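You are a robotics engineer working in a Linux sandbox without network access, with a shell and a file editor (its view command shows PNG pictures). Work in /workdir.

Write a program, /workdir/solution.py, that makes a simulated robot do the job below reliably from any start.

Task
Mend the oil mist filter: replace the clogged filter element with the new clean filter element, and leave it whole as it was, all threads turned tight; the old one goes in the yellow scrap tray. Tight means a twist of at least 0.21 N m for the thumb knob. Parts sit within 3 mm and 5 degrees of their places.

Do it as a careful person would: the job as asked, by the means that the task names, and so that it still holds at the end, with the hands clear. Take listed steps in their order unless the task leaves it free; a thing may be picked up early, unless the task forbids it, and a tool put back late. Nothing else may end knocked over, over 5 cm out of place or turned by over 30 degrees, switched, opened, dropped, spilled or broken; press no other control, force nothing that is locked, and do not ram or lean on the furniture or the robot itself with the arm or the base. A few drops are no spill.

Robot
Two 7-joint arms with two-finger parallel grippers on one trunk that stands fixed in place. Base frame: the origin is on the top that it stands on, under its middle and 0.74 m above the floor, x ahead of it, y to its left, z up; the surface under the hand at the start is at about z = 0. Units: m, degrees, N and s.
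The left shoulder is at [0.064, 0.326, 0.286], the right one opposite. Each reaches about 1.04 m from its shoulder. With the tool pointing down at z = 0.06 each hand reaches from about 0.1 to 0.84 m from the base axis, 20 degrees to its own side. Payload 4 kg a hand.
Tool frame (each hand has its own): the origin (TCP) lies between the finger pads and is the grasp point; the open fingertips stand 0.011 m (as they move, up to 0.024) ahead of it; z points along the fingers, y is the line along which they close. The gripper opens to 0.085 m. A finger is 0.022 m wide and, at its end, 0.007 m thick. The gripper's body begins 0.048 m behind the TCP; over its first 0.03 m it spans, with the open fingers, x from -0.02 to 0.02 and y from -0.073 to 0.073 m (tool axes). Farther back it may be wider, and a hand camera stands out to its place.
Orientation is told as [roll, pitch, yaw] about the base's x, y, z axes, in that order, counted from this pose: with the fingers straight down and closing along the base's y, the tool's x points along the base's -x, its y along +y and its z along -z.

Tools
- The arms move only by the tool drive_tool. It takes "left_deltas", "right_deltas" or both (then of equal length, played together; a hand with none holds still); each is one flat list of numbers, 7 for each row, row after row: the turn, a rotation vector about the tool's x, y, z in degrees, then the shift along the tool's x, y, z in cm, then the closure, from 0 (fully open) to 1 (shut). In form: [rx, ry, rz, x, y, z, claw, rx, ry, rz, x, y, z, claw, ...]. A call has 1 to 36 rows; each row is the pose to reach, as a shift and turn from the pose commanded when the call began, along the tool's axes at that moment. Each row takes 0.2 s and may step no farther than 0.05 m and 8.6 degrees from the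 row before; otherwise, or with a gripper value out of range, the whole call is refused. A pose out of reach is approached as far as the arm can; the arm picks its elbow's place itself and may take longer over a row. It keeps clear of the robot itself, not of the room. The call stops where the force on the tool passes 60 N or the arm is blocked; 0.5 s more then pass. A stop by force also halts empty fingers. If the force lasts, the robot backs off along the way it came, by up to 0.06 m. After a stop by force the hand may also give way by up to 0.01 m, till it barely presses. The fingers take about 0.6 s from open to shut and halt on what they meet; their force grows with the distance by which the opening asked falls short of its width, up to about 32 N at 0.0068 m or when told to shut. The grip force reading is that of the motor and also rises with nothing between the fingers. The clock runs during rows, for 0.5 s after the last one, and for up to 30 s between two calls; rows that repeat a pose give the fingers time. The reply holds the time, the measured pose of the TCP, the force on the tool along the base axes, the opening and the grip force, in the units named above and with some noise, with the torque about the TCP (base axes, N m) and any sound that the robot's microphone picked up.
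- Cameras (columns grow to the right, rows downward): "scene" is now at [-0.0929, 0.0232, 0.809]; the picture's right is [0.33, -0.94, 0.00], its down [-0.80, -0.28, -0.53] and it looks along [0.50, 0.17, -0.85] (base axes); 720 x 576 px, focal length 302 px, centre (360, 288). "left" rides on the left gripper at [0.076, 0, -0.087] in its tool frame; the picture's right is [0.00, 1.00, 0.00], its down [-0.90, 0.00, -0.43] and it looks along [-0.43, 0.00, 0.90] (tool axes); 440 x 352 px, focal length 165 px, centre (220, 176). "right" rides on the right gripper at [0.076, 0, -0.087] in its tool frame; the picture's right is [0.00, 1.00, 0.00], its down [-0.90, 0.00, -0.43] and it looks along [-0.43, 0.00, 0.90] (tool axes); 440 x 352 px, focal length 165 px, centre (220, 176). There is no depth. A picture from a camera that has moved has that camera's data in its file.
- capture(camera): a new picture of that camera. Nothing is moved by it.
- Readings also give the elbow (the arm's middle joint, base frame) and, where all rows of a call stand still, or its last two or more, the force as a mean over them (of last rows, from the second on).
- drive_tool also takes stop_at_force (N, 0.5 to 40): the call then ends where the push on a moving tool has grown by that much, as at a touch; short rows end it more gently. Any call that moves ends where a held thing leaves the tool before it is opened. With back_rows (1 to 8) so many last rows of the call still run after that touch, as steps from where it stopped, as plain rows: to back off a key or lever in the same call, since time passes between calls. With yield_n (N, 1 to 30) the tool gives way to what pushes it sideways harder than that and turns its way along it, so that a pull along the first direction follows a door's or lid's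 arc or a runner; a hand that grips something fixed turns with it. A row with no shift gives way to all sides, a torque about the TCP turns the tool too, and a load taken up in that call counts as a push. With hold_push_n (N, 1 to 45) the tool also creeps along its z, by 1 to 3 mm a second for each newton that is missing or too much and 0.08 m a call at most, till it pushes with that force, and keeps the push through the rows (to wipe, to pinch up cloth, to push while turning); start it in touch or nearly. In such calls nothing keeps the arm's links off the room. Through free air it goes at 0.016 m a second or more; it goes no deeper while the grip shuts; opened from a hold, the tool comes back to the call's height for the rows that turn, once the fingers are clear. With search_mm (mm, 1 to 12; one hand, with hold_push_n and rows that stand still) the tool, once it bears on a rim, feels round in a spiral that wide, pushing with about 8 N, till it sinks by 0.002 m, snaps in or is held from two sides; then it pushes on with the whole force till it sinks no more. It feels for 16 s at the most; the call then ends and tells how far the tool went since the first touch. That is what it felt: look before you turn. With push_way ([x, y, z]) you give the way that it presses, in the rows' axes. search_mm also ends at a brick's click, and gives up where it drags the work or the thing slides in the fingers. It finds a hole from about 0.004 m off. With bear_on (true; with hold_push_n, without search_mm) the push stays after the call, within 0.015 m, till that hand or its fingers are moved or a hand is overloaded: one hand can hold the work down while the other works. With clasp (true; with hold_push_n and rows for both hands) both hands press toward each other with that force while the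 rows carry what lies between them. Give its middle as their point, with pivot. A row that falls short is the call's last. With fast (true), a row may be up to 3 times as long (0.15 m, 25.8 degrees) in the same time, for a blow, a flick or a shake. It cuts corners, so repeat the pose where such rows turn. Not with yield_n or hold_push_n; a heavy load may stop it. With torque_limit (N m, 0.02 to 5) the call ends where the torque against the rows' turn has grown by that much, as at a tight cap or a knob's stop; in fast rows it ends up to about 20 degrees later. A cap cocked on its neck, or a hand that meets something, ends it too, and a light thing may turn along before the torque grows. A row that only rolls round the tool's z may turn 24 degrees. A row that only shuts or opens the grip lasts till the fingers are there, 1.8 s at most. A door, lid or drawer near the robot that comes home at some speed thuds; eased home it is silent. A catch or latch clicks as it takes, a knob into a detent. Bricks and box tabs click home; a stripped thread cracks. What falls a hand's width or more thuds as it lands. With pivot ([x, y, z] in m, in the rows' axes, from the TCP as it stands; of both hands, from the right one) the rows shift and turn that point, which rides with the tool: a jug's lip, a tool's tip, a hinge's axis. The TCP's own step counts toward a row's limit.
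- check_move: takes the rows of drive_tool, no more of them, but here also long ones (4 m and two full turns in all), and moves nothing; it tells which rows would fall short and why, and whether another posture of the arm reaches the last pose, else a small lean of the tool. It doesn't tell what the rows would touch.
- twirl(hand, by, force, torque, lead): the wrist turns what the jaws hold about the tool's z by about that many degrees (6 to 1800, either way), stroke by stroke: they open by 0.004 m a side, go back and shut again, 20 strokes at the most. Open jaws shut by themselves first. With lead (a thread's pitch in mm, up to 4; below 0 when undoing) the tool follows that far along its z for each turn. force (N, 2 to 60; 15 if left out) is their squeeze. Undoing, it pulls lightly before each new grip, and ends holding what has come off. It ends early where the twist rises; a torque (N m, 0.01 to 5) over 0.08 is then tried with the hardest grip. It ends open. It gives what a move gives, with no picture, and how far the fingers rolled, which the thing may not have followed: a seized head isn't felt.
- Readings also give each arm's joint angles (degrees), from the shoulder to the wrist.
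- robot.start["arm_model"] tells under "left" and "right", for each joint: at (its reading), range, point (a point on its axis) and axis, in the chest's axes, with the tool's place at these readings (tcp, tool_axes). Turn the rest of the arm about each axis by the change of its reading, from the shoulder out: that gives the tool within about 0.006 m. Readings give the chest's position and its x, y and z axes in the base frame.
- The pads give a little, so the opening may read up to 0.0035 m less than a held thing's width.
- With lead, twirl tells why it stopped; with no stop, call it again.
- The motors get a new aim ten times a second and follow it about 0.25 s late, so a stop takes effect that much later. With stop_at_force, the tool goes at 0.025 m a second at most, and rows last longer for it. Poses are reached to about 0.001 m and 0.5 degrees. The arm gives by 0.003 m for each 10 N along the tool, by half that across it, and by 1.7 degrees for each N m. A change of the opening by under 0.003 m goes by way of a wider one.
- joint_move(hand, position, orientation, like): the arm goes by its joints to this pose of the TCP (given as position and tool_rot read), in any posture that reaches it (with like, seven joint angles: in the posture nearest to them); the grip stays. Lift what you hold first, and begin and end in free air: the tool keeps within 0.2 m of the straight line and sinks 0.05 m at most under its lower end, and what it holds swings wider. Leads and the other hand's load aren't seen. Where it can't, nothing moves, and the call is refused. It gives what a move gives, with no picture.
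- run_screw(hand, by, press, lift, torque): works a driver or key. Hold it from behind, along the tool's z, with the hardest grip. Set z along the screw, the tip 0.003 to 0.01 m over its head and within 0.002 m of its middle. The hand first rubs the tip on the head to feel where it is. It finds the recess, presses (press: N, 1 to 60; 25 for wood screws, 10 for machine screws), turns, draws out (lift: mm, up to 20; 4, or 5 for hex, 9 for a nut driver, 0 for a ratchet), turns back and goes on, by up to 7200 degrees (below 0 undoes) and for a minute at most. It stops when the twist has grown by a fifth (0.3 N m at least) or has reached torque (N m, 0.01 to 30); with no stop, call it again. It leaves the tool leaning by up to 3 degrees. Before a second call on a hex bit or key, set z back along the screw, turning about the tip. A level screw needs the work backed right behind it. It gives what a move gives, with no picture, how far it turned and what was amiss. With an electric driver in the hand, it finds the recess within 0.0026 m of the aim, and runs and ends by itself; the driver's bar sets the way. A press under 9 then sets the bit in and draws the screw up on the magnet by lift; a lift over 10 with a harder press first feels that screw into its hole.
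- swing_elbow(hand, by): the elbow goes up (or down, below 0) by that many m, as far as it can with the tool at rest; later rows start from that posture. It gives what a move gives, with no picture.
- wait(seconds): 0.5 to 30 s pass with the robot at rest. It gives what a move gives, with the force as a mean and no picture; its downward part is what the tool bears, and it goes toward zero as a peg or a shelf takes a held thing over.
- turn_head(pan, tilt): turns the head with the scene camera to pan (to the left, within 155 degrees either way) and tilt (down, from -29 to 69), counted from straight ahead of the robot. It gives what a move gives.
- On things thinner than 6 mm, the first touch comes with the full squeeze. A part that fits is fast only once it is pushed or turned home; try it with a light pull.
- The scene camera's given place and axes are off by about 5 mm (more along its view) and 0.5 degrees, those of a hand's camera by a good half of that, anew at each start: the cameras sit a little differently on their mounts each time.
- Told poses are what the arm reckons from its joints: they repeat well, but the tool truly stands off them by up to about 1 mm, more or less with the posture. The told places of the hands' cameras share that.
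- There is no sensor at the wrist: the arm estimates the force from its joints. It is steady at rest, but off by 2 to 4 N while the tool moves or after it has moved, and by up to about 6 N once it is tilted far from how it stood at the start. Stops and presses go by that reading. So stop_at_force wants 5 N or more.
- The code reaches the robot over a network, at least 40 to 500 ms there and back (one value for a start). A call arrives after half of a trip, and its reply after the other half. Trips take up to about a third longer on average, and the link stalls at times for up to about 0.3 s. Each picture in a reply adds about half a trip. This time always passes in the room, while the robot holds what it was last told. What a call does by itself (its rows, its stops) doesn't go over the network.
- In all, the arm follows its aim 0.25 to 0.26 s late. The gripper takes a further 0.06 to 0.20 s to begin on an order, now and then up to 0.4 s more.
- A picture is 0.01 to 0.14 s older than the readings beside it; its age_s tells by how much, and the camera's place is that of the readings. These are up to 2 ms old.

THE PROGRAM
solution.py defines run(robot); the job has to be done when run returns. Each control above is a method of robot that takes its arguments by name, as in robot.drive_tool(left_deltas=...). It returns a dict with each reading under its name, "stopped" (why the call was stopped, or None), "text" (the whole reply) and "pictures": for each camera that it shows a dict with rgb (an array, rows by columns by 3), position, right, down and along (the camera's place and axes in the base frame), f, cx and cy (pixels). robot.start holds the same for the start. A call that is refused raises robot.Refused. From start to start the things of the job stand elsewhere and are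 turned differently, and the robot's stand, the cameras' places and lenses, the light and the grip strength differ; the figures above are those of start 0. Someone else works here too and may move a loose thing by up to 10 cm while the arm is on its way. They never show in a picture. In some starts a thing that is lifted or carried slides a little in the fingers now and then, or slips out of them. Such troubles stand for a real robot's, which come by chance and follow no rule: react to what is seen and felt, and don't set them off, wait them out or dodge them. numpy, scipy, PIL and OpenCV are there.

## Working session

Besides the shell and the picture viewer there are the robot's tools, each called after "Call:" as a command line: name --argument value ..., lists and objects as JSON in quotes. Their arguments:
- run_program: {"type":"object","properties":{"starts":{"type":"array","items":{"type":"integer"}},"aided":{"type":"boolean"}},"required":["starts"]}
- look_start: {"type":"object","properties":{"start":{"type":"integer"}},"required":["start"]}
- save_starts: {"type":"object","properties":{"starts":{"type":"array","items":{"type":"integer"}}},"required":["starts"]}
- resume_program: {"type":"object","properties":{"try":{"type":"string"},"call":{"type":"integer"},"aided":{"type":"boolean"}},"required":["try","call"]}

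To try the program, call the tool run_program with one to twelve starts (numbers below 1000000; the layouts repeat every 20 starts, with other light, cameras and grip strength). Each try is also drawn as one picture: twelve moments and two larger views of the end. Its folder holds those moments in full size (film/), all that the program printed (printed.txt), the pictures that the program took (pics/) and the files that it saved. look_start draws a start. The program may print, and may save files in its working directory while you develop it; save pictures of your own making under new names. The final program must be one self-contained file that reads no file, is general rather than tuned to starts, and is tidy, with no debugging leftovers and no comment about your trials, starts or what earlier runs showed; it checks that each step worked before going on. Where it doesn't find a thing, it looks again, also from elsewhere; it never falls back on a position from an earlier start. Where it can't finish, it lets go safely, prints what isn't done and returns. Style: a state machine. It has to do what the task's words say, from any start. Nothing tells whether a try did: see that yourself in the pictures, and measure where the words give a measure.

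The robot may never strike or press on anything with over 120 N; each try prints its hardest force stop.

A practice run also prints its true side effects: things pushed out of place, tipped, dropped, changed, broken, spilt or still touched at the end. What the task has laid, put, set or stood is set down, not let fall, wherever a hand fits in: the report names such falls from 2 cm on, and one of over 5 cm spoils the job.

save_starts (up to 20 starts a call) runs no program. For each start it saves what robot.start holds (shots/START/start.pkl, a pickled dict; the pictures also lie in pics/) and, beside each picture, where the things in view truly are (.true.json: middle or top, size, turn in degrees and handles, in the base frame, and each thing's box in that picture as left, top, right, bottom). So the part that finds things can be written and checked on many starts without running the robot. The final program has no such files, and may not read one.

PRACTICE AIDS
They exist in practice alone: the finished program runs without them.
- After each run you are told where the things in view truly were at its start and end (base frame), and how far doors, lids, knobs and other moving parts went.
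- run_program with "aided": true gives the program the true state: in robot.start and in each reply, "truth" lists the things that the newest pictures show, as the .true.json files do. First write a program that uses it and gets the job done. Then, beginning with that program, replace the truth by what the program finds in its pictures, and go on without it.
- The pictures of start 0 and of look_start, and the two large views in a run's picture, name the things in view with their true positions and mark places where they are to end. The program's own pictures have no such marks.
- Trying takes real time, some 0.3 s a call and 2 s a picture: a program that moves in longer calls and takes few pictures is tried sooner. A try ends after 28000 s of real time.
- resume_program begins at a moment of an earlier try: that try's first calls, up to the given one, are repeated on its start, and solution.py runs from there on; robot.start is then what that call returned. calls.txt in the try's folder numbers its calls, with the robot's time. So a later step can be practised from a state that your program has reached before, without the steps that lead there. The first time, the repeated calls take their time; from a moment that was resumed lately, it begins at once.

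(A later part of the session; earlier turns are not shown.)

Call:
run_program --starts '[0,1,2,3,4,5,6,9,14,15,17,19]' --aided true

```text
start 0: the program ran to its end; ended at 772 s after 420 calls; force stops 0; side effects: none; picture: runs/010_start0/film.png
truly, at the start (base frame, m): filter stand middle [0.258, 0.086, 0.073], turned -46.0 degrees; clean filter element middle [0.408, 0.378, 0.028], turned -168.0 degrees; filter housing middle [0.258, 0.086, 0.078], turned -46.0 degrees; charcoal disc middle [0.258, 0.086, 0.124], turned -46.0 degrees; vent hood middle [0.258, 0.086, 0.131], turned -46.0 degrees; thumb knob middle [0.258, 0.086, 0.146], turned -46.0 degrees; scrap tray top [0.361, -0.146, 0.004], turned -103.0 degrees; yellow scrap tray middle [0.361, -0.146, 0.015], turned -103.0 degrees; filter leaflet middle [0.594, 0.138, 0.133], turned -96.0 degrees; spares board middle [0.309, 0.406, 0.008], turned -56.0 degrees
truly, at the end (base frame, m): filter stand middle [0.258, 0.086, 0.073], turned -46.0 degrees; clean filter element middle [0.258, 0.087, 0.074], turned 124.0 degrees; filter housing middle [0.258, 0.086, 0.078], turned -52.0 degrees; charcoal disc middle [0.257, 0.087, 0.124], turned -45.0 degrees; vent hood middle [0.257, 0.087, 0.131], turned -36.0 degrees; thumb knob middle [0.258, 0.086, 0.146], turned -113.0 degrees; clogged filter element middle [0.368, -0.146, 0.032], turned -75.0 degrees; scrap tray top [0.361, -0.146, 0.004], turned -103.0 degrees; yellow scrap tray middle [0.361, -0.146, 0.015], turned -103.0 degrees; spares board middle [0.309, 0.406, 0.008], turned -56.0 degrees
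In set_down: a part left the fingers
In set_down: a part left the fingers
The filter is whole and tight, with the clean element in it and the old one in the tray.
420 calls 1335 s: survey calibrate search study S approach unscrew lift set_down | agl set_down recover study agl set_down recover study S S S S S M approach study M M M M agl mount tighten check_seat | approach search study search study approach | finish

start 1: the program ran to its end; ended at 706 s after 314 calls; force stops 0; side effects: none; picture: runs/010_start1/film.png
truly, at the start (base frame, m): filter stand middle [0.246, 0.137, 0.073], turned -144.0 degrees; clean filter element middle [0.376, 0.346, 0.02], turned -107.0 degrees; filter housing middle [0.246, 0.137, 0.078], turned -144.0 degrees; charcoal disc middle [0.246, 0.137, 0.124], turned -144.0 degrees; vent hood middle [0.246, 0.137, 0.131], turned -144.0 degrees; thumb knob middle [0.246, 0.137, 0.146], turned -144.0 degrees; scrap tray top [0.322, -0.096, 0.004], turned -117.0 degrees; spares board middle [0.277, 0.402, 0.008], turned -102.0 degrees; yellow scrap tray middle [0.322, -0.096, 0.015], turned -117.0 degrees; filter leaflet middle [0.569, 0.182, 0.133], turned -92.0 degrees
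truly, at the end (base frame, m): filter stand middle [0.246, 0.137, 0.073], turned -144.0 degrees; clean filter element middle [0.247, 0.137, 0.074], turned 23.0 degrees; seal disc middle [0.246, 0.137, 0.107], turned -179.0 degrees; filter housing middle [0.58, -0.151, 0.038], turned 165.0 degrees; charcoal disc middle [0.401, -0.24, 0.008], turned 149.0 degrees; vent hood middle [0.471, -0.14, 0.006], turned 172.0 degrees; thumb knob middle [0.21, -0.021, 0.01], turned 158.0 degrees; clogged filter element middle [0.325, -0.086, 0.032], turned -171.0 degrees; scrap tray top [0.322, -0.096, 0.004], turned -117.0 degrees; yellow scrap tray middle [0.322, -0.096, 0.015], turned -117.0 degrees; spares board middle [0.277, 0.402, 0.008], turned -102.0 degrees
In turn_up: a part left the fingers
In turn_up: the left arm was stopped: stopped (left hand): the held thing left the tool; the commanded pose is now the measured one
In set_down: a part left the fingers
While letting go: there is no room for the seal disc
Stopped, as there is no room for the seal disc. Not done: fit the seal disc on the filter; fit the filter housing on the filter; fit the charcoal disc
314 calls 1075 s: survey calibrate search study agl turn_up recover study agl turn_up recover study agl turn_up set_down | approach unscrew lift set_down | S S S agl set_down recover study S S M agl mount set_down set_down finish

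start 2: the program ran to its end; ended at 692 s after 388 calls; force stops 0; side effects: none; picture: runs/010_start2/film.png
truly, at the start (base frame, m): filter stand middle [0.194, 0.116, 0.073], turned -62.0 degrees; clean filter element middle [0.299, 0.448, 0.043], turned -43.0 degrees; filter housing middle [0.194, 0.116, 0.078], turned -62.0 degrees; charcoal disc middle [0.194, 0.116, 0.124], turned -62.0 degrees; vent hood middle [0.194, 0.116, 0.131], turned -62.0 degrees; thumb knob middle [0.194, 0.116, 0.146], turned -62.0 degrees; scrap tray top [0.342, -0.137, 0.004], turned -101.0 degrees; yellow scrap tray middle [0.342, -0.137, 0.015], turned -101.0 degrees; filter leaflet middle [0.582, 0.078, 0.133], turned -90.0 degrees; spares board middle [0.339, 0.399, 0.008], turned -102.0 degrees
truly, at the end (base frame, m): filter stand middle [0.194, 0.116, 0.073], turned -62.0 degrees; clean filter element middle [0.194, 0.116, 0.074], turned -126.0 degrees; filter housing middle [0.194, 0.116, 0.078], turned -62.0 degrees; vent hood middle [0.194, 0.117, 0.131], turned -73.0 degrees; thumb knob middle [0.194, 0.116, 0.146], turned -129.0 degrees; clogged filter element middle [0.343, -0.139, 0.032], turned -101.0 degrees; scrap tray top [0.342, -0.137, 0.004], turned -101.0 degrees; yellow scrap tray middle [0.342, -0.137, 0.015], turned -101.0 degrees; spares board middle [0.339, 0.399, 0.008], turned -102.0 degrees; filter leaflet middle [0.582, 0.078, 0.133], turned -90.0 degrees
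In set_down: a part left the fingers
In lift: a part left the fingers
The filter is whole and tight, with the clean element in it and the old one in the tray.
388 calls 1137 s: survey calibrate search study agl set_down recover study S approach unscrew lift set_down | agl recover study S S S S S M M M M M agl mount tighten check_seat | approach | finish

start 3: the program ran to its end; ended at 771 s after 374 calls; force stops 0; side effects: none; picture: runs/010_start3/film.png
truly, at the start (base frame, m): filter stand middle [0.239, 0.078, 0.073], turned -30.0 degrees; clean filter element middle [0.256, 0.322, 0.028], turned 55.0 degrees; filter housing middle [0.239, 0.078, 0.078], turned -30.0 degrees; vent hood middle [0.239, 0.078, 0.131], turned -30.0 degrees; thumb knob middle [0.239, 0.078, 0.146], turned -30.0 degrees; scrap tray top [0.205, -0.149, 0.004], turned -99.0 degrees; filter leaflet middle [0.503, 0.195, 0.133], turned -83.0 degrees; yellow scrap tray middle [0.205, -0.149, 0.015], turned -99.0 degrees; spares board middle [0.231, 0.453, 0.008], turned -74.0 degrees
truly, at the end (base frame, m): filter stand middle [0.239, 0.078, 0.073], turned -30.0 degrees; clean filter element middle [0.239, 0.079, 0.074], turned 49.0 degrees; filter housing middle [0.239, 0.078, 0.078], turned -34.0 degrees; charcoal disc middle [0.239, 0.078, 0.124], turned -30.0 degrees; vent hood middle [0.24, 0.079, 0.131], turned -39.0 degrees; thumb knob middle [0.242, 0.087, 0.15], turned 143.0 degrees; clogged filter element middle [0.205, -0.12, 0.032], turned -47.0 degrees; scrap tray top [0.205, -0.149, 0.004], turned -99.0 degrees; spares board middle [0.231, 0.453, 0.008], turned -74.0 degrees; yellow scrap tray middle [0.205, -0.149, 0.015],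 turned -99.0 degrees
In lift: a part left the fingers
While letting go: there is no room for the thumb knob
Stopped, as there is no room for the thumb knob. Not done: fit the thumb knob on the filter; put the clogged filter element in the scrap tray.
374 calls 1198 s: survey calibrate search study S approach unscrew lift set_down | S S S S S M M M M agl recover study M agl mount tighten mount tighten set_down agl mount tighten mount tighten set_down set_down finish

start 4: the program ran to its end; ended at 726 s after 337 calls; force stops 0; side effects: none; picture: runs/010_start4/film.png
truly, at the start (base frame, m): filter stand middle [0.306, 0.116, 0.073], turned -87.0 degrees; clean filter element middle [0.214, 0.401, 0.028], turned -70.0 degrees; filter housing middle [0.306, 0.116, 0.078], turned -87.0 degrees; charcoal disc middle [0.306, 0.116, 0.124], turned -87.0 degrees; vent hood middle [0.306, 0.116, 0.131], turned -87.0 degrees; thumb knob middle [0.306, 0.116, 0.146], turned -87.0 degrees; scrap tray top [0.361, -0.086, 0.004], turned -114.0 degrees; filter leaflet middle [0.599, 0.212, 0.133], turned -93.0 degrees; yellow scrap tray middle [0.361, -0.086, 0.015], turned -114.0 degrees; spares board middle [0.302, 0.478, 0.008], turned -94.0 degrees
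truly, at the end (base frame, m): filter stand middle [0.306, 0.116, 0.073], turned -87.0 degrees; clean filter element middle [0.307, 0.117, 0.074], turned -176.0 degrees; filter housing middle [0.307, 0.116, 0.078], turned -86.0 degrees; vent hood middle [0.306, 0.115, 0.131], turned -84.0 degrees; thumb knob middle [0.306, 0.116, 0.146], turned -174.0 degrees; clogged filter element middle [0.366, -0.093, 0.032], turned -110.0 degrees; scrap tray top [0.361, -0.086, 0.004], turned -114.0 degrees; spares board middle [0.302, 0.478, 0.008], turned -94.0 degrees; yellow scrap tray middle [0.361, -0.086, 0.015], turned -114.0 degrees
The filter is whole and tight, with the clean element in it and the old one in the tray.
337 calls 1289 s: survey calibrate search study S approach unscrew lift set_down | S S S S S M M approach M approach M M agl mount tighten check_seat | approach | finish

start 5: the program ran to its end; ended at 733 s after 379 calls; force stops 0; side effects: none; picture: runs/010_start5/film.png
truly, at the start (base frame, m): filter stand middle [0.219, 0.067, 0.073], turned -64.0 degrees; clean filter element middle [0.325, 0.221, 0.028], turned -88.0 degrees; filter housing middle [0.219, 0.067, 0.078], turned -64.0 degrees; vent hood middle [0.219, 0.067, 0.131], turned -64.0 degrees; thumb knob middle [0.219, 0.067, 0.146], turned -64.0 degrees; scrap tray top [0.294, -0.164, 0.004], turned -104.0 degrees; filter leaflet middle [0.536, 0.126, 0.133], turned -86.0 degrees; spares board middle [0.305, 0.364, 0.008], turned -70.0 degrees; yellow scrap tray middle [0.294, -0.164, 0.015], turned -104.0 degrees
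truly, at the end (base frame, m): filter stand middle [0.219, 0.067, 0.073], turned -64.0 degrees; clean filter element middle [0.219, 0.067, 0.074], turned -85.0 degrees; filter housing middle [0.219, 0.068, 0.078], turned -64.0 degrees; charcoal disc middle [0.219, 0.067, 0.124], turned -45.0 degrees; vent hood middle [0.219, 0.067, 0.131], turned -64.0 degrees; thumb knob middle [0.219, 0.067, 0.146], turned -140.0 degrees; clogged filter element middle [0.302, -0.166, 0.032], turned -99.0 degrees; scrap tray top [0.294, -0.164, 0.004], turned -104.0 degrees; yellow scrap tray middle [0.294, -0.164, 0.015], turned -104.0 degrees; spares board middle [0.305, 0.364, 0.008], turned -70.0 degrees; filter leaflet middle [0.536, 0.126, 0.133], turned -86.0 degrees
In set_down: joint_move was refused: it found no way there; nothing moved
In set_down: joint_move was refused: it found no way there; nothing moved
The filter is whole and tight, with the clean element in it and the old one in the tray.
379 calls 1294 s: survey calibrate search study approach | approach unscrew lift set_down recover lift set_down recover lift set_down | S S S S S M M M M M agl mount tighten check_seat | approach search study search study search study approach | finish

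start 6: the program ran to its end; ended at 698 s after 351 calls; force stops 0; side effects: none; picture: runs/010_start6/film.png
truly, at the start (base frame, m): filter stand middle [0.343, 0.25, 0.073], turned -95.0 degrees; clean filter element middle [0.332, 0.448, 0.028], turned 12.0 degrees; filter housing middle [0.343, 0.25, 0.078], turned -95.0 degrees; charcoal disc middle [0.343, 0.25, 0.124], turned -95.0 degrees; vent hood middle [0.343, 0.25, 0.131], turned -95.0 degrees; thumb knob middle [0.343, 0.25, 0.146], turned -95.0 degrees; scrap tray top [0.372, -0.064, 0.004], turned -121.0 degrees; yellow scrap tray middle [0.372, -0.064, 0.015], turned -121.0 degrees; spares board middle [0.308, 0.56, 0.008], turned -83.0 degrees; filter leaflet middle [0.586, 0.305, 0.133], turned -93.0 degrees
truly, at the end (base frame, m): filter stand middle [0.343, 0.25, 0.073], turned -95.0 degrees; clean filter element middle [0.343, 0.251, 0.074], turned -57.0 degrees; filter housing middle [0.342, 0.25, 0.078], turned -95.0 degrees; charcoal disc middle [0.343, 0.251, 0.124], turned -96.0 degrees; vent hood middle [0.343, 0.251, 0.131], turned -95.0 degrees; thumb knob middle [0.343, 0.25, 0.146], turned -167.0 degrees; clogged filter element middle [0.364, -0.063, 0.032], turned -118.0 degrees; scrap tray top [0.372, -0.064, 0.004], turned -121.0 degrees; spares board middle [0.308, 0.56, 0.008], turned -83.0 degrees; yellow scrap tray middle [0.372, -0.064, 0.015], turned -121.0 degrees
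The filter is whole and tight, with the clean element in it and the old one in the tray.
351 calls 1136 s: survey calibrate search study S approach unscrew lift set_down | S S S S S M M M M M agl mount tighten check_seat | approach | finish

start 9: the program ran to its end; ended at 874 s after 442 calls; force stops 0; side effects: none; picture: runs/010_start9/film.png
truly, at the start (base frame, m): filter stand middle [0.206, 0.034, 0.073], turned -69.0 degrees; clean filter element middle [0.15, 0.24, 0.028], turned -142.0 degrees; filter housing middle [0.206, 0.034, 0.078], turned -69.0 degrees; vent hood middle [0.206, 0.034, 0.131], turned -69.0 degrees; thumb knob middle [0.206, 0.034, 0.146], turned -69.0 degrees; scrap tray top [0.213, -0.165, 0.004], turned -90.0 degrees; filter leaflet middle [0.521, 0.077, 0.133], turned -90.0 degrees; yellow scrap tray middle [0.213, -0.165, 0.015], turned -90.0 degrees; spares board middle [0.274, 0.393, 0.008], turned -117.0 degrees
truly, at the end (base frame, m): filter stand middle [0.207, 0.034, 0.073], turned -69.0 degrees; clean filter element middle [0.207, 0.034, 0.074], turned -35.0 degrees; filter housing middle [0.206, 0.034, 0.078], turned 26.0 degrees; charcoal disc middle [0.207, 0.034, 0.124], turned -69.0 degrees; vent hood middle [0.207, 0.033, 0.131], turned -71.0 degrees; thumb knob middle [0.207, 0.034, 0.146], turned -169.0 degrees; clogged filter element middle [0.225, -0.147, 0.032], turned -88.0 degrees; scrap tray top [0.213, -0.165, 0.004], turned -90.0 degrees; yellow scrap tray middle [0.213, -0.165, 0.015], turned -90.0 degrees; spares board middle [0.274, 0.393, 0.008], turned -117.0 degrees; filter leaflet middle [0.521, 0.077, 0.133], turned -90.0 degrees
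In lift: a part left the fingers
In set_down: a part left the fingers
In lift: a part left the fingers
The filter is whole and tight, with the clean element in it and the old one in the tray.
442 calls 1400 s: survey calibrate search study search study approach | approach unscrew lift set_down | S S S S S M M agl recover study agl turn_up set_down agl set_down recover study M M agl recover study M agl mount tighten check_seat | approach | finish

start 14: the program ran to its end; ended at 145 s after 102 calls; force stops 0; side effects: none; picture: runs/010_start14/film.png
truly, at the start (base frame, m): filter stand middle [0.221, 0.312, 0.073], turned -153.0 degrees; clean filter element middle [0.243, 0.559, 0.043], turned 55.0 degrees; filter housing middle [0.221, 0.312, 0.078], turned -153.0 degrees; charcoal disc middle [0.221, 0.312, 0.124], turned -153.0 degrees; vent hood middle [0.221, 0.312, 0.131], turned -153.0 degrees; thumb knob middle [0.221, 0.312, 0.146], turned -153.0 degrees; scrap tray top [0.272, -0.025, 0.004], turned -80.0 degrees; yellow scrap tray middle [0.272, -0.025, 0.015], turned -80.0 degrees; filter leaflet middle [0.499, 0.257, 0.133], turned -81.0 degrees; spares board middle [0.275, 0.535, 0.008], turned -85.0 degrees
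truly, at the end (base frame, m): filter stand middle [0.221, 0.312, 0.073], turned -153.0 degrees; clean filter element middle [0.243, 0.559, 0.043], turned 55.0 degrees; filter housing middle [0.221, 0.312, 0.078], turned -153.0 degrees; vent hood middle [0.221, 0.312, 0.131], turned -153.0 degrees; thumb knob middle [0.221, 0.312, 0.146], turned -153.0 degrees; scrap tray top [0.272, -0.025, 0.004], turned -80.0 degrees; spares board middle [0.275, 0.535, 0.008], turned -85.0 degrees; yellow scrap tray middle [0.272, -0.025, 0.015], turned -80.0 degrees
In study: joint_move was refused: it found no way there; nothing moved
In study: joint_move was refused: it found no way there; nothing moved
In study: joint_move was refused: it found no way there; nothing moved
In study: joint_move was refused: it found no way there; nothing moved
In study: joint_move was refused: it found no way there; nothing moved
In study: joint_move was refused: it found no way there; nothing moved
In study: joint_move was refused: it found no way there; nothing moved
In study: joint_move was refused: it found no way there; nothing moved
In study: joint_move was refused: it found no way there; nothing moved
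In study: joint_move was refused: it found no way there; nothing moved
In study: joint_move was refused: it found no way there; nothing moved
In study: joint_move was refused: it found no way there; nothing moved
Stopped, as study was tried too often. Not done: stand the clean filter element on the table; stand the thumb knob on the table; stand the vent hood o
102 calls 156 s: survey calibrate search study recover study recover study recover study recover study recover study recover study recover study recover study recover study recover study recover study recover finish

start 15: the program ran to its end; ended at 610 s after 331 calls; force stops 0; side effects: none; picture: runs/010_start15/film.png
truly, at the start (base frame, m): filter stand middle [0.333, 0.059, 0.073], turned -6.0 degrees; clean filter element middle [0.239, 0.196, 0.028], turned 157.0 degrees; filter housing middle [0.333, 0.059, 0.078], turned -6.0 degrees; charcoal disc middle [0.333, 0.059, 0.124], turned -6.0 degrees; vent hood middle [0.333, 0.059, 0.131], turned -6.0 degrees; thumb knob middle [0.333, 0.059, 0.146], turned -6.0 degrees; scrap tray top [0.368, -0.19, 0.004], turned -101.0 degrees; yellow scrap tray middle [0.368, -0.19, 0.015], turned -101.0 degrees; filter leaflet middle [0.597, 0.115, 0.133], turned -91.0 degrees; spares board middle [0.318, 0.381, 0.008], turned -128.0 degrees
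truly, at the end (base frame, m): filter stand middle [0.333, 0.059, 0.073], turned -6.0 degrees; clean filter element middle [0.332, 0.059, 0.074], turned 141.0 degrees; filter housing middle [0.333, 0.059, 0.078], turned -5.0 degrees; charcoal disc middle [0.332, 0.059, 0.124], turned -6.0 degrees; vent hood middle [0.332, 0.058, 0.131], turned -6.0 degrees; thumb knob middle [0.333, 0.059, 0.146], turned -172.0 degrees; clogged filter element middle [0.368, -0.185, 0.032], turned -36.0 degrees; scrap tray top [0.368, -0.19, 0.004], turned -101.0 degrees; yellow scrap tray middle [0.368, -0.19, 0.015], turned -101.0 degrees; spares board middle [0.318, 0.381, 0.008], turned -128.0 degrees
The filter is whole and tight, with the clean element in it and the old one in the tray.
331 calls 1142 s: survey calibrate search study approach | approach unscrew lift set_down | S S S S S M M M M M agl mount tighten check_seat | approach | finish

start 17: the program ran to its end; ended at 726 s after 364 calls; force stops 0; side effects: none; picture: runs/010_start17/film.png
truly, at the start (base frame, m): filter stand middle [0.227, 0.169, 0.073], turned -109.0 degrees; clean filter element middle [0.231, 0.392, 0.028], turned 3.0 degrees; filter housing middle [0.227, 0.169, 0.078], turned -109.0 degrees; vent hood middle [0.227, 0.169, 0.131], turned -109.0 degrees; thumb knob middle [0.227, 0.169, 0.146], turned -109.0 degrees; scrap tray top [0.254, -0.082, 0.004], turned -90.0 degrees; spares board middle [0.27, 0.507, 0.008], turned -96.0 degrees; yellow scrap tray middle [0.254, -0.082, 0.015], turned -90.0 degrees; filter leaflet middle [0.558, 0.235, 0.133], turned -93.0 degrees
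truly, at the end (base frame, m): filter stand middle [0.227, 0.169, 0.073], turned -108.0 degrees; clean filter element middle [0.227, 0.17, 0.074], turned -57.0 degrees; filter housing middle [0.227, 0.17, 0.078], turned -108.0 degrees; charcoal disc middle [0.227, 0.17, 0.124], turned -108.0 degrees; vent hood middle [0.227, 0.17, 0.131], turned -80.0 degrees; thumb knob middle [0.227, 0.169, 0.146], turned -176.0 degrees; clogged filter element middle [0.264, -0.08, 0.032], turned -129.0 degrees; scrap tray top [0.254, -0.082, 0.004], turned -90.0 degrees; spares board middle [0.27, 0.507, 0.008], turned -96.0 degrees; yellow scrap tray middle [0.254, -0.082, 0.015], turned -90.0 degrees
In grasp: the vent hood is not in the fingers
The filter is whole and tight, with the clean element in it and the old one in the tray.
364 calls 1208 s: survey calibrate search study S approach unscrew lift set_down | S S S S S M M M M approach grasp recover study M agl mount tighten check_seat | approach | finish

start 19: the program ran to its end; ended at 825 s after 388 calls; force stops 0; side effects: none; picture: runs/010_start19/film.png
truly, at the start (base frame, m): filter stand middle [0.246, 0.08, 0.073], turned -91.0 degrees; clean filter element middle [0.278, 0.375, 0.043], turned 128.0 degrees; filter housing middle [0.246, 0.08, 0.078], turned -91.0 degrees; vent hood middle [0.246, 0.08, 0.131], turned -91.0 degrees; thumb knob middle [0.246, 0.08, 0.146], turned -91.0 degrees; scrap tray top [0.292, -0.176, 0.004], turned -86.0 degrees; filter leaflet middle [0.532, 0.139, 0.133], turned -85.0 degrees; yellow scrap tray middle [0.292, -0.176, 0.015], turned -86.0 degrees; spares board middle [0.251, 0.406, 0.008], turned -90.0 degrees
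truly, at the end (base frame, m): filter stand middle [0.246, 0.08, 0.073], turned -91.0 degrees; clean filter element middle [0.247, 0.081, 0.074], turned 84.0 degrees; filter housing middle [0.247, 0.08, 0.078], turned -89.0 degrees; charcoal disc middle [0.247, 0.081, 0.124], turned -79.0 degrees; vent hood middle [0.247, 0.081, 0.131], turned -111.0 degrees; thumb knob middle [0.246, 0.08, 0.146], turned -160.0 degrees; clogged filter element middle [0.293, -0.17, 0.032], turned -122.0 degrees; scrap tray top [0.292, -0.176, 0.004], turned -86.0 degrees; yellow scrap tray middle [0.292, -0.176, 0.015], turned -86.0 degrees; spares board middle [0.251, 0.406, 0.008], turned -90.0 degrees; filter leaflet middle [0.532, 0.139, 0.133], turned -85.0 degrees
In set_down: a part left the fingers
The filter is whole and tight, with the clean element in it and the old one in the tray.
388 calls 1372 s: survey calibrate search study agl set_down recover study S approach unscrew lift set_down | S S S S S M M M approach study M M agl mount tighten check_seat | approach | finish
```

```bash
cd /workdir; for d in runs/010_start*; do echo "#### $d"; grep -B3 -A0 "left the tool" $d/log.txt | cut -c1-260; done
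```

```text
#### runs/010_start0
== LIFT vent hood TABLE [0.2568 0.0862 0.1315] [0. 0. 1.] stand [0.2568 0.0862 0.    ] hold [-0.0001  0.      0.0157] rt 418
109    R drive ([0.0, 0.0, 0.0, 0.0, 0.0, -3.8, 1.0], 2) stop_at_force=15 -> t 231 [0.2561, 0.0868, 0.1854] [0.0, 0.0, -115.6] F [0.0, 0.9, 1.0] Tz 0.1 w 0.058 j3 -3  ["right joints allow a turn about the tool's z of: [210.0, -230.0]"]
== SET_DOWN vent hood TABLE [0.2568 0.0862 0.1315] [0. 0. 1.] stand [0.2568 0.0862 0.    ] hold [-0.0001  0.      0.0157] rt 422
110    R drive ([0.0, 0.0, 20.23, -0.27, 17.2, 0.02, 1.0], 6) -> t 232 [0.2753, 0.077, 0.1854] [0.2, -0.1, -118.2] F [-0.6, 1.0, 0.8] Tz -0.01 w 0.0 j3 -1 stopped in row 3 (right hand): the held thing left the tool; the commanded pose is now the measured one [
--
== SET_DOWN vent hood TABLE [0.2559 0.0856 0.1296] [0. 0. 1.] stand [0.2568 0.0862 0.    ] hold [ 0.     -0.      0.0157] rt 454
128    R drive ([0.59, -0.11, 20.43, -0.18, 17.19, 0.14, 1.0], 6) -> t 256 [0.4106, 0.0109, 0.1843] [-0.2, 0.0, -135.7] F [-0.7, 0.3, -1.5] Tz -0.06 w 0.058 j3 2  ["right joints allow a turn about the tool's z of: [230.0, -230.0]"]
129   capture right true [0.411, 0.011, 0.171] [0.165, 0.177] tilt 1 yaw -66.0 stand [0.258, 0.086] -46.0
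130    R drive ([-0.2, 0.0, 0.13, -0.11, 0.07, 13.81, 1.0], 7) -> t 259 [0.4094, 0.0094, 0.0462] [0.0, -0.1, -135.7] F [0.8, -0.3, -0.9] Tz -0.02 w 0.0 j3 3 stopped in row 7 (right hand): the held thing left the tool; the commanded pose is now the measured one
#### runs/010_start1
== LIFT clean filter element TABLE [0.3784 0.3463 0.0208] [-0.9648  0.2602  0.0377] stand [0.2463 0.1375 0.    ] hold [-0.0124  0.      0.0106] rt 77
38    L drive ([0.0, 0.0, 0.0, -0.03, -0.03, -16.52, 1.0], 9) -> t 76 [0.3904, 0.3436, 0.1967] [-0.1, 0.0, 164.8] F [2.3, -0.1, -2.3] Tz 0.04 w 0.0403 j3 -10  ["left joints allow a turn about the tool's z of: [240.0, -200.0]"]
== TURN_UP clean filter element TABLE [0.3784 0.3463 0.0208] [-0.9648  0.2602  0.0377] stand [0.2463 0.1375 0.    ] hold [-0.0124  0.      0.0106] rt 80
39    L drive ([-0.09, -0.06, -74.2, -22.81, -20.82, -5.29, 1.0], 11) -> t 78 [0.2726, 0.5287, 0.2344] [0.3, -0.1, -142.3] F [0.4, 1.6, 0.5] Tz 0.02 w 0.0 j3 11 stopped in row 10 (left hand): the held thing left the tool; the commanded pose is now the measured
--
== TURN_UP clean filter element TABLE [0.2451 0.4335 0.0352] [-0.9969 -0.0665  0.041 ] stand [0.2463 0.1375 0.    ] hold [-0.0147 -0.      0.0149] rt 119
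58    L drive ([-4.61, 9.44, -55.23, -3.38, -17.2, -4.15, 1.0], 9) -> t 111 [0.2245, 0.6049, 0.2497] [-0.3, 0.2, -120.8] F [1.8, 0.1, 0.6] Tz 0.08 w 0.0407 j3 -1  ["left joints allow a turn about the tool's z of: [180.0, -170.0]"]
59    R joint position=[0.38, -0.026, 0.26] orientation=[90.0, 0.0, 0.0] like=[-0.968, 46.753, 0.0, 130.779, -89.033, 90.042, -92.467] -> t 117 [0.3798, -0.0263, 0.2601] [90.1, 0.1, 0.2] F [-3.3, -1.5, 1.8] Tz 0.16 w 0.0851 j3 0  
60    L joint position=[0.38, 0.107, 0.273] orientation=[0.0, -7.649, -90.0] like=[29.649, 10.628, -0.0, 101.764, -7.394, 63.997, -116.613] -> t 124 [0.38, 0.1067, 0.273] [0.0, -7.6, -90.2] F [-0.9, -1.9, -1.7] Tz 0.08 w 0.0 j3 -3 stopped (left hand): the held
PRINT In turn_up: the left arm was stopped: stopped (left hand): the held thing left the tool; the commanded pose is now the measured one
--
== SET_DOWN seal disc TABLE [0.2463 0.1375 0.1065] [0. 0. 1.] stand [0.2463 0.1375 0.    ] hold [-0.0005 -0.      0.0189] rt 732
216    R drive ([-0.22, -0.18, 11.74, 11.91, 12.91, 0.03, 1.0], 6) -> t 474 [0.4111, 0.2003, 0.1869] [0.1, 0.0, -123.3] F [-2.0, 1.8, -1.3] Tz -0.08 w 0.0407 j3 -2  ["right joints allow a turn about the tool's z of: [190.0, -190.0]"]
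217   capture right true [0.412, 0.199, 0.168] [0.163, 0.173] tilt 1 yaw -146.0 stand [0.246, 0.137] -144.0
218    R drive ([0.1, -0.0, 0.13, -0.03, -0.1, 13.85, 1.0], 7) -> t 477 [0.41, 0.2012, 0.0484] [-0.1, -0.1, -123.7] F [-0.3, -1.3, 1.5] Tz -0.15 w 0.0 j3 -1 stopped in row 7 (right hand): the held thing left the tool; the commanded pose is now the measured one
#### runs/010_start14
#### runs/010_start15
#### runs/010_start17
#### runs/010_start19
== SET_DOWN clean filter element TABLE [0.2843 0.3751 0.044 ] [0. 0. 1.] stand [0.247 0.081 0.   ] hold [ 0.0007 -0.      0.0274] rt 80
38    L drive ([10.15, -0.04, 58.37, 1.26, 40.88, -0.22, 1.0], 14) -> t 81 [0.3828, -0.0234, 0.2213] [-0.3, -9.9, 132.4] F [-1.0, -0.3, -1.2] Tz 0.08 w 0.042 j3 -36  ["left joints allow a turn about the tool's z of: [220.0, -220.0]"]
39   capture left true [0.376, -0.015, 0.194] [0.165, 0.222] tilt 0 yaw 68.0 stand [0.246, 0.08] -91.0
40    L drive ([-0.31, -0.1, -0.04, 2.39, 0.05, 13.92, 1.0], 8) -> t 84 [0.3826, -0.0228, 0.0896] [0.4, -9.9, 132.4] F [-2.4, -0.6, -0.9] Tz 0.09 w 0.0 j3 -34 stopped in row 8 (left hand): the held thing left the tool; the commanded pose is now the measured on
#### runs/010_start2
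== LIFT clean filter element TABLE [0.2977 0.4469 0.044 ] [0. 0. 1.] stand [0.1934 0.1145 0.    ] hold [-0.001   0.      0.0263] rt 74
37    L drive ([0.0, 0.0, 0.0, -0.0, -0.03, -14.8, 1.0], 8) -> t 68 [0.2976, 0.4475, 0.2188] [-0.1, 0.0, -154.0] F [1.9, 1.0, -0.9] Tz -0.13 w 0.0416 j3 -9  ["left joints allow a turn about the tool's z of: [170.0, -170.0]"]
== SET_DOWN clean filter element TABLE [0.2977 0.4469 0.044 ] [0. 0. 1.] stand [0.1934 0.1145 0.    ] hold [-0.001   0.      0.0263] rt 78
38    L drive ([-0.08, 0.08, 91.33, -27.45, 40.96, -0.02, 1.0], 17) -> t 71 [0.2733, 0.2655, 0.218] [-0.2, 0.0, 172.0] F [2.0, 1.1, -0.3] Tz 0.01 w 0.0 j3 -29 stopped in row 8 (left hand): the held thing left the tool; the commanded pose is now the measured on
--
128    R drive ([0.0, -0.3, -0.31, 0.04, -0.03, 1.67, 0.11], 5) stop_at_force=8 -> t 243 [0.1936, 0.1144, 0.147] [-0.1, -0.1, -106.6] F [0.9, 0.7, 0.3] Tz 0.15 w 0.0764 j3 -9  ["right joints allow a turn about the tool's z of: [210.0, -230.0]"]
129    R drive ([0.0, 0.0, 0.0, 0.0, 0.0, 0.0, 1.0], 1) -> t 245 [0.1937, 0.1142, 0.1469] [-0.2, -0.1, -106.6] F [0.5, 1.2, 0.5] Tz 0.11 w 0.058 j3 -9  ["right joints allow a turn about the tool's z of: [210.0, -230.0]"]
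== LIFT vent hood TABLE [0.1934 0.1145 0.1315] [0. 0. 1.] stand [0.1934 0.1145 0.    ] hold [ 0.0003 -0.      0.0154] rt 417
130    R drive ([0.0, 0.0, 0.0, -0.01, -0.01, -3.8, 1.0], 2) stop_at_force=15 -> t 247 [0.1935, 0.1148, 0.1862] [-0.1, 0.0, -106.7] F [0.9, 0.2, -1.3] Tz -0.21 w 0.0 j3 -9 stopped in row 2 (right hand): the held thing left the tool; the commanded pose is now t
#### runs/010_start3
277    R drive ([0.1, -0.0, 0.09, 0.05, 0.02, 1.71, 0.11], 5) stop_at_force=8 -> t 587 [0.35, -0.15, 0.0212] [0.1, -0.1, -148.1] F [1.1, 1.7, 1.8] Tz -0.07 w 0.0765 j3 1  ["right joints allow a turn about the tool's z of: [250.0, -250.0]"]
278    R drive ([0.0, 0.0, 0.0, 0.0, 0.0, 0.0, 1.0], 1) -> t 589 [0.3502, -0.1501, 0.0214] [0.1, -0.1, -148.6] F [0.6, 2.5, 1.5] Tz -0.02 w 0.0568 j3 1  ["right joints allow a turn about the tool's z of: [250.0, -250.0]"]
== LIFT vent hood ROD [ 0.3498 -0.1502  0.0055] [0.0015 0.0009 1.    ] stand [0.2398 0.0788 0.    ] hold [-0.0003 -0.      0.0159] rt 915
279    R drive ([0.0, 0.0, 0.0, -0.03, 0.03, -16.4, 1.0], 9) -> t 592 [0.3513, -0.1503, 0.143] [-0.1, 0.2, -148.5] F [0.2, 1.2, 1.6] Tz -0.09 w 0.0 j3 1 stopped in row 8 (right hand): the held thing left the tool; the commanded pose is now the measured one ["r
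#### runs/010_start4
#### runs/010_start5
#### runs/010_start6
#### runs/010_start9
233    R drive ([-0.3, -0.2, -0.01, -0.02, 0.04, 3.56, 0.11], 9) stop_at_force=8 -> t 452 [0.36, -0.1899, 0.071] [0.2, -0.3, -155.0] F [0.1, 1.6, 0.5] Tz -0.05 w 0.076 j3 8  ["right joints allow a turn about the tool's z of: [250.0, -250.0]"]
234    R drive ([0.0, 0.0, 0.0, 0.0, 0.0, 0.0, 1.0], 1) -> t 454 [0.3603, -0.1898, 0.0712] [0.2, -0.2, -155.0] F [1.6, 0.8, 0.9] Tz -0.12 w 0.058 j3 8  ["right joints allow a turn about the tool's z of: [250.0, -250.0]"]
== LIFT filter housing ROD [ 0.36   -0.1902  0.038 ] [0.0032 0.0015 1.    ] stand [0.2063 0.0334 0.    ] hold [-0.0003  0.      0.0332] rt 688
235    R drive ([0.0, 0.0, 0.0, -0.06, 0.06, -16.4, 1.0], 9) -> t 456 [0.3598, -0.1896, 0.2095] [0.0, 0.2, -155.0] F [-0.4, 0.9, -0.6] Tz -0.1 w 0.0 j3 11 stopped in row 9 (right hand): the held thing left the tool; the commanded pose is now the measured one [
--
== LIFT filter housing ROD [0.3476 0.2302 0.038 ] [-0.0005  0.0039  1.    ] stand [0.2063 0.0334 0.    ] hold [-0.     -0.      0.0328] rt 833
286    L drive ([0.0, 0.0, 0.0, 0.0, 0.09, -16.4, 1.0], 9) -> t 568 [0.3475, 0.2303, 0.2359] [0.4, 0.1, 160.7] F [0.1, -0.2, -1.7] Tz -0.09 w 0.058 j3 -3  ["left joints allow a turn about the tool's z of: [170.0, -170.0]"]
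== SET_DOWN filter housing ROD [0.3476 0.2302 0.038 ] [-0.0005  0.0039  1.    ] stand [0.2063 0.0334 0.    ] hold [-0.     -0.      0.0328] rt 837
287    L drive ([0.4, -0.1, -0.28, 0.25, -0.06, 0.11, 1.0], 1) -> t 570 [0.3476, 0.2304, 0.2346] [0.4, 0.1, 160.7] F [-0.1, 0.1, -0.9] Tz 0.0 w 0.0 j3 -3 stopped in row 1 (left hand): the held thing left the tool; the commanded pose is now the measured one ["l
--
349    R drive ([-0.1, -0.0, 0.36, 0.04, -0.02, 1.65, 0.11], 5) stop_at_force=8 -> t 666 [0.2594, 0.2001, 0.021] [0.3, 0.1, -110.8] F [-0.9, 0.1, 0.6] Tz -0.03 w 0.0764 j3 -17  ["right joints allow a turn about the tool's z of: [210.0, -220.0]"]
350    R drive ([0.0, 0.0, 0.0, 0.0, 0.0, 0.0, 1.0], 1) -> t 668 [0.2595, 0.1999, 0.0214] [0.3, 0.2, -110.8] F [1.6, 2.0, 0.2] Tz 0.09 w 0.058 j3 -17  ["right joints allow a turn about the tool's z of: [210.0, -220.0]"]
== LIFT vent hood ROD [0.259  0.1997 0.0055] [-0.0078 -0.0008  1.    ] stand [0.2063 0.0334 0.    ] hold [-0.0005 -0.      0.0159] rt 970
351    R drive ([0.0, 0.0, 0.0, 0.06, 0.09, -16.4, 1.0], 9) -> t 670 [0.259, 0.2012, 0.1476] [0.5, 0.6, -110.7] F [0.3, 1.1, 0.2] Tz 0.12 w 0.0 j3 -19 stopped in row 9 (right hand): the held thing left the tool; the commanded pose is now the measured one ["rig
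```

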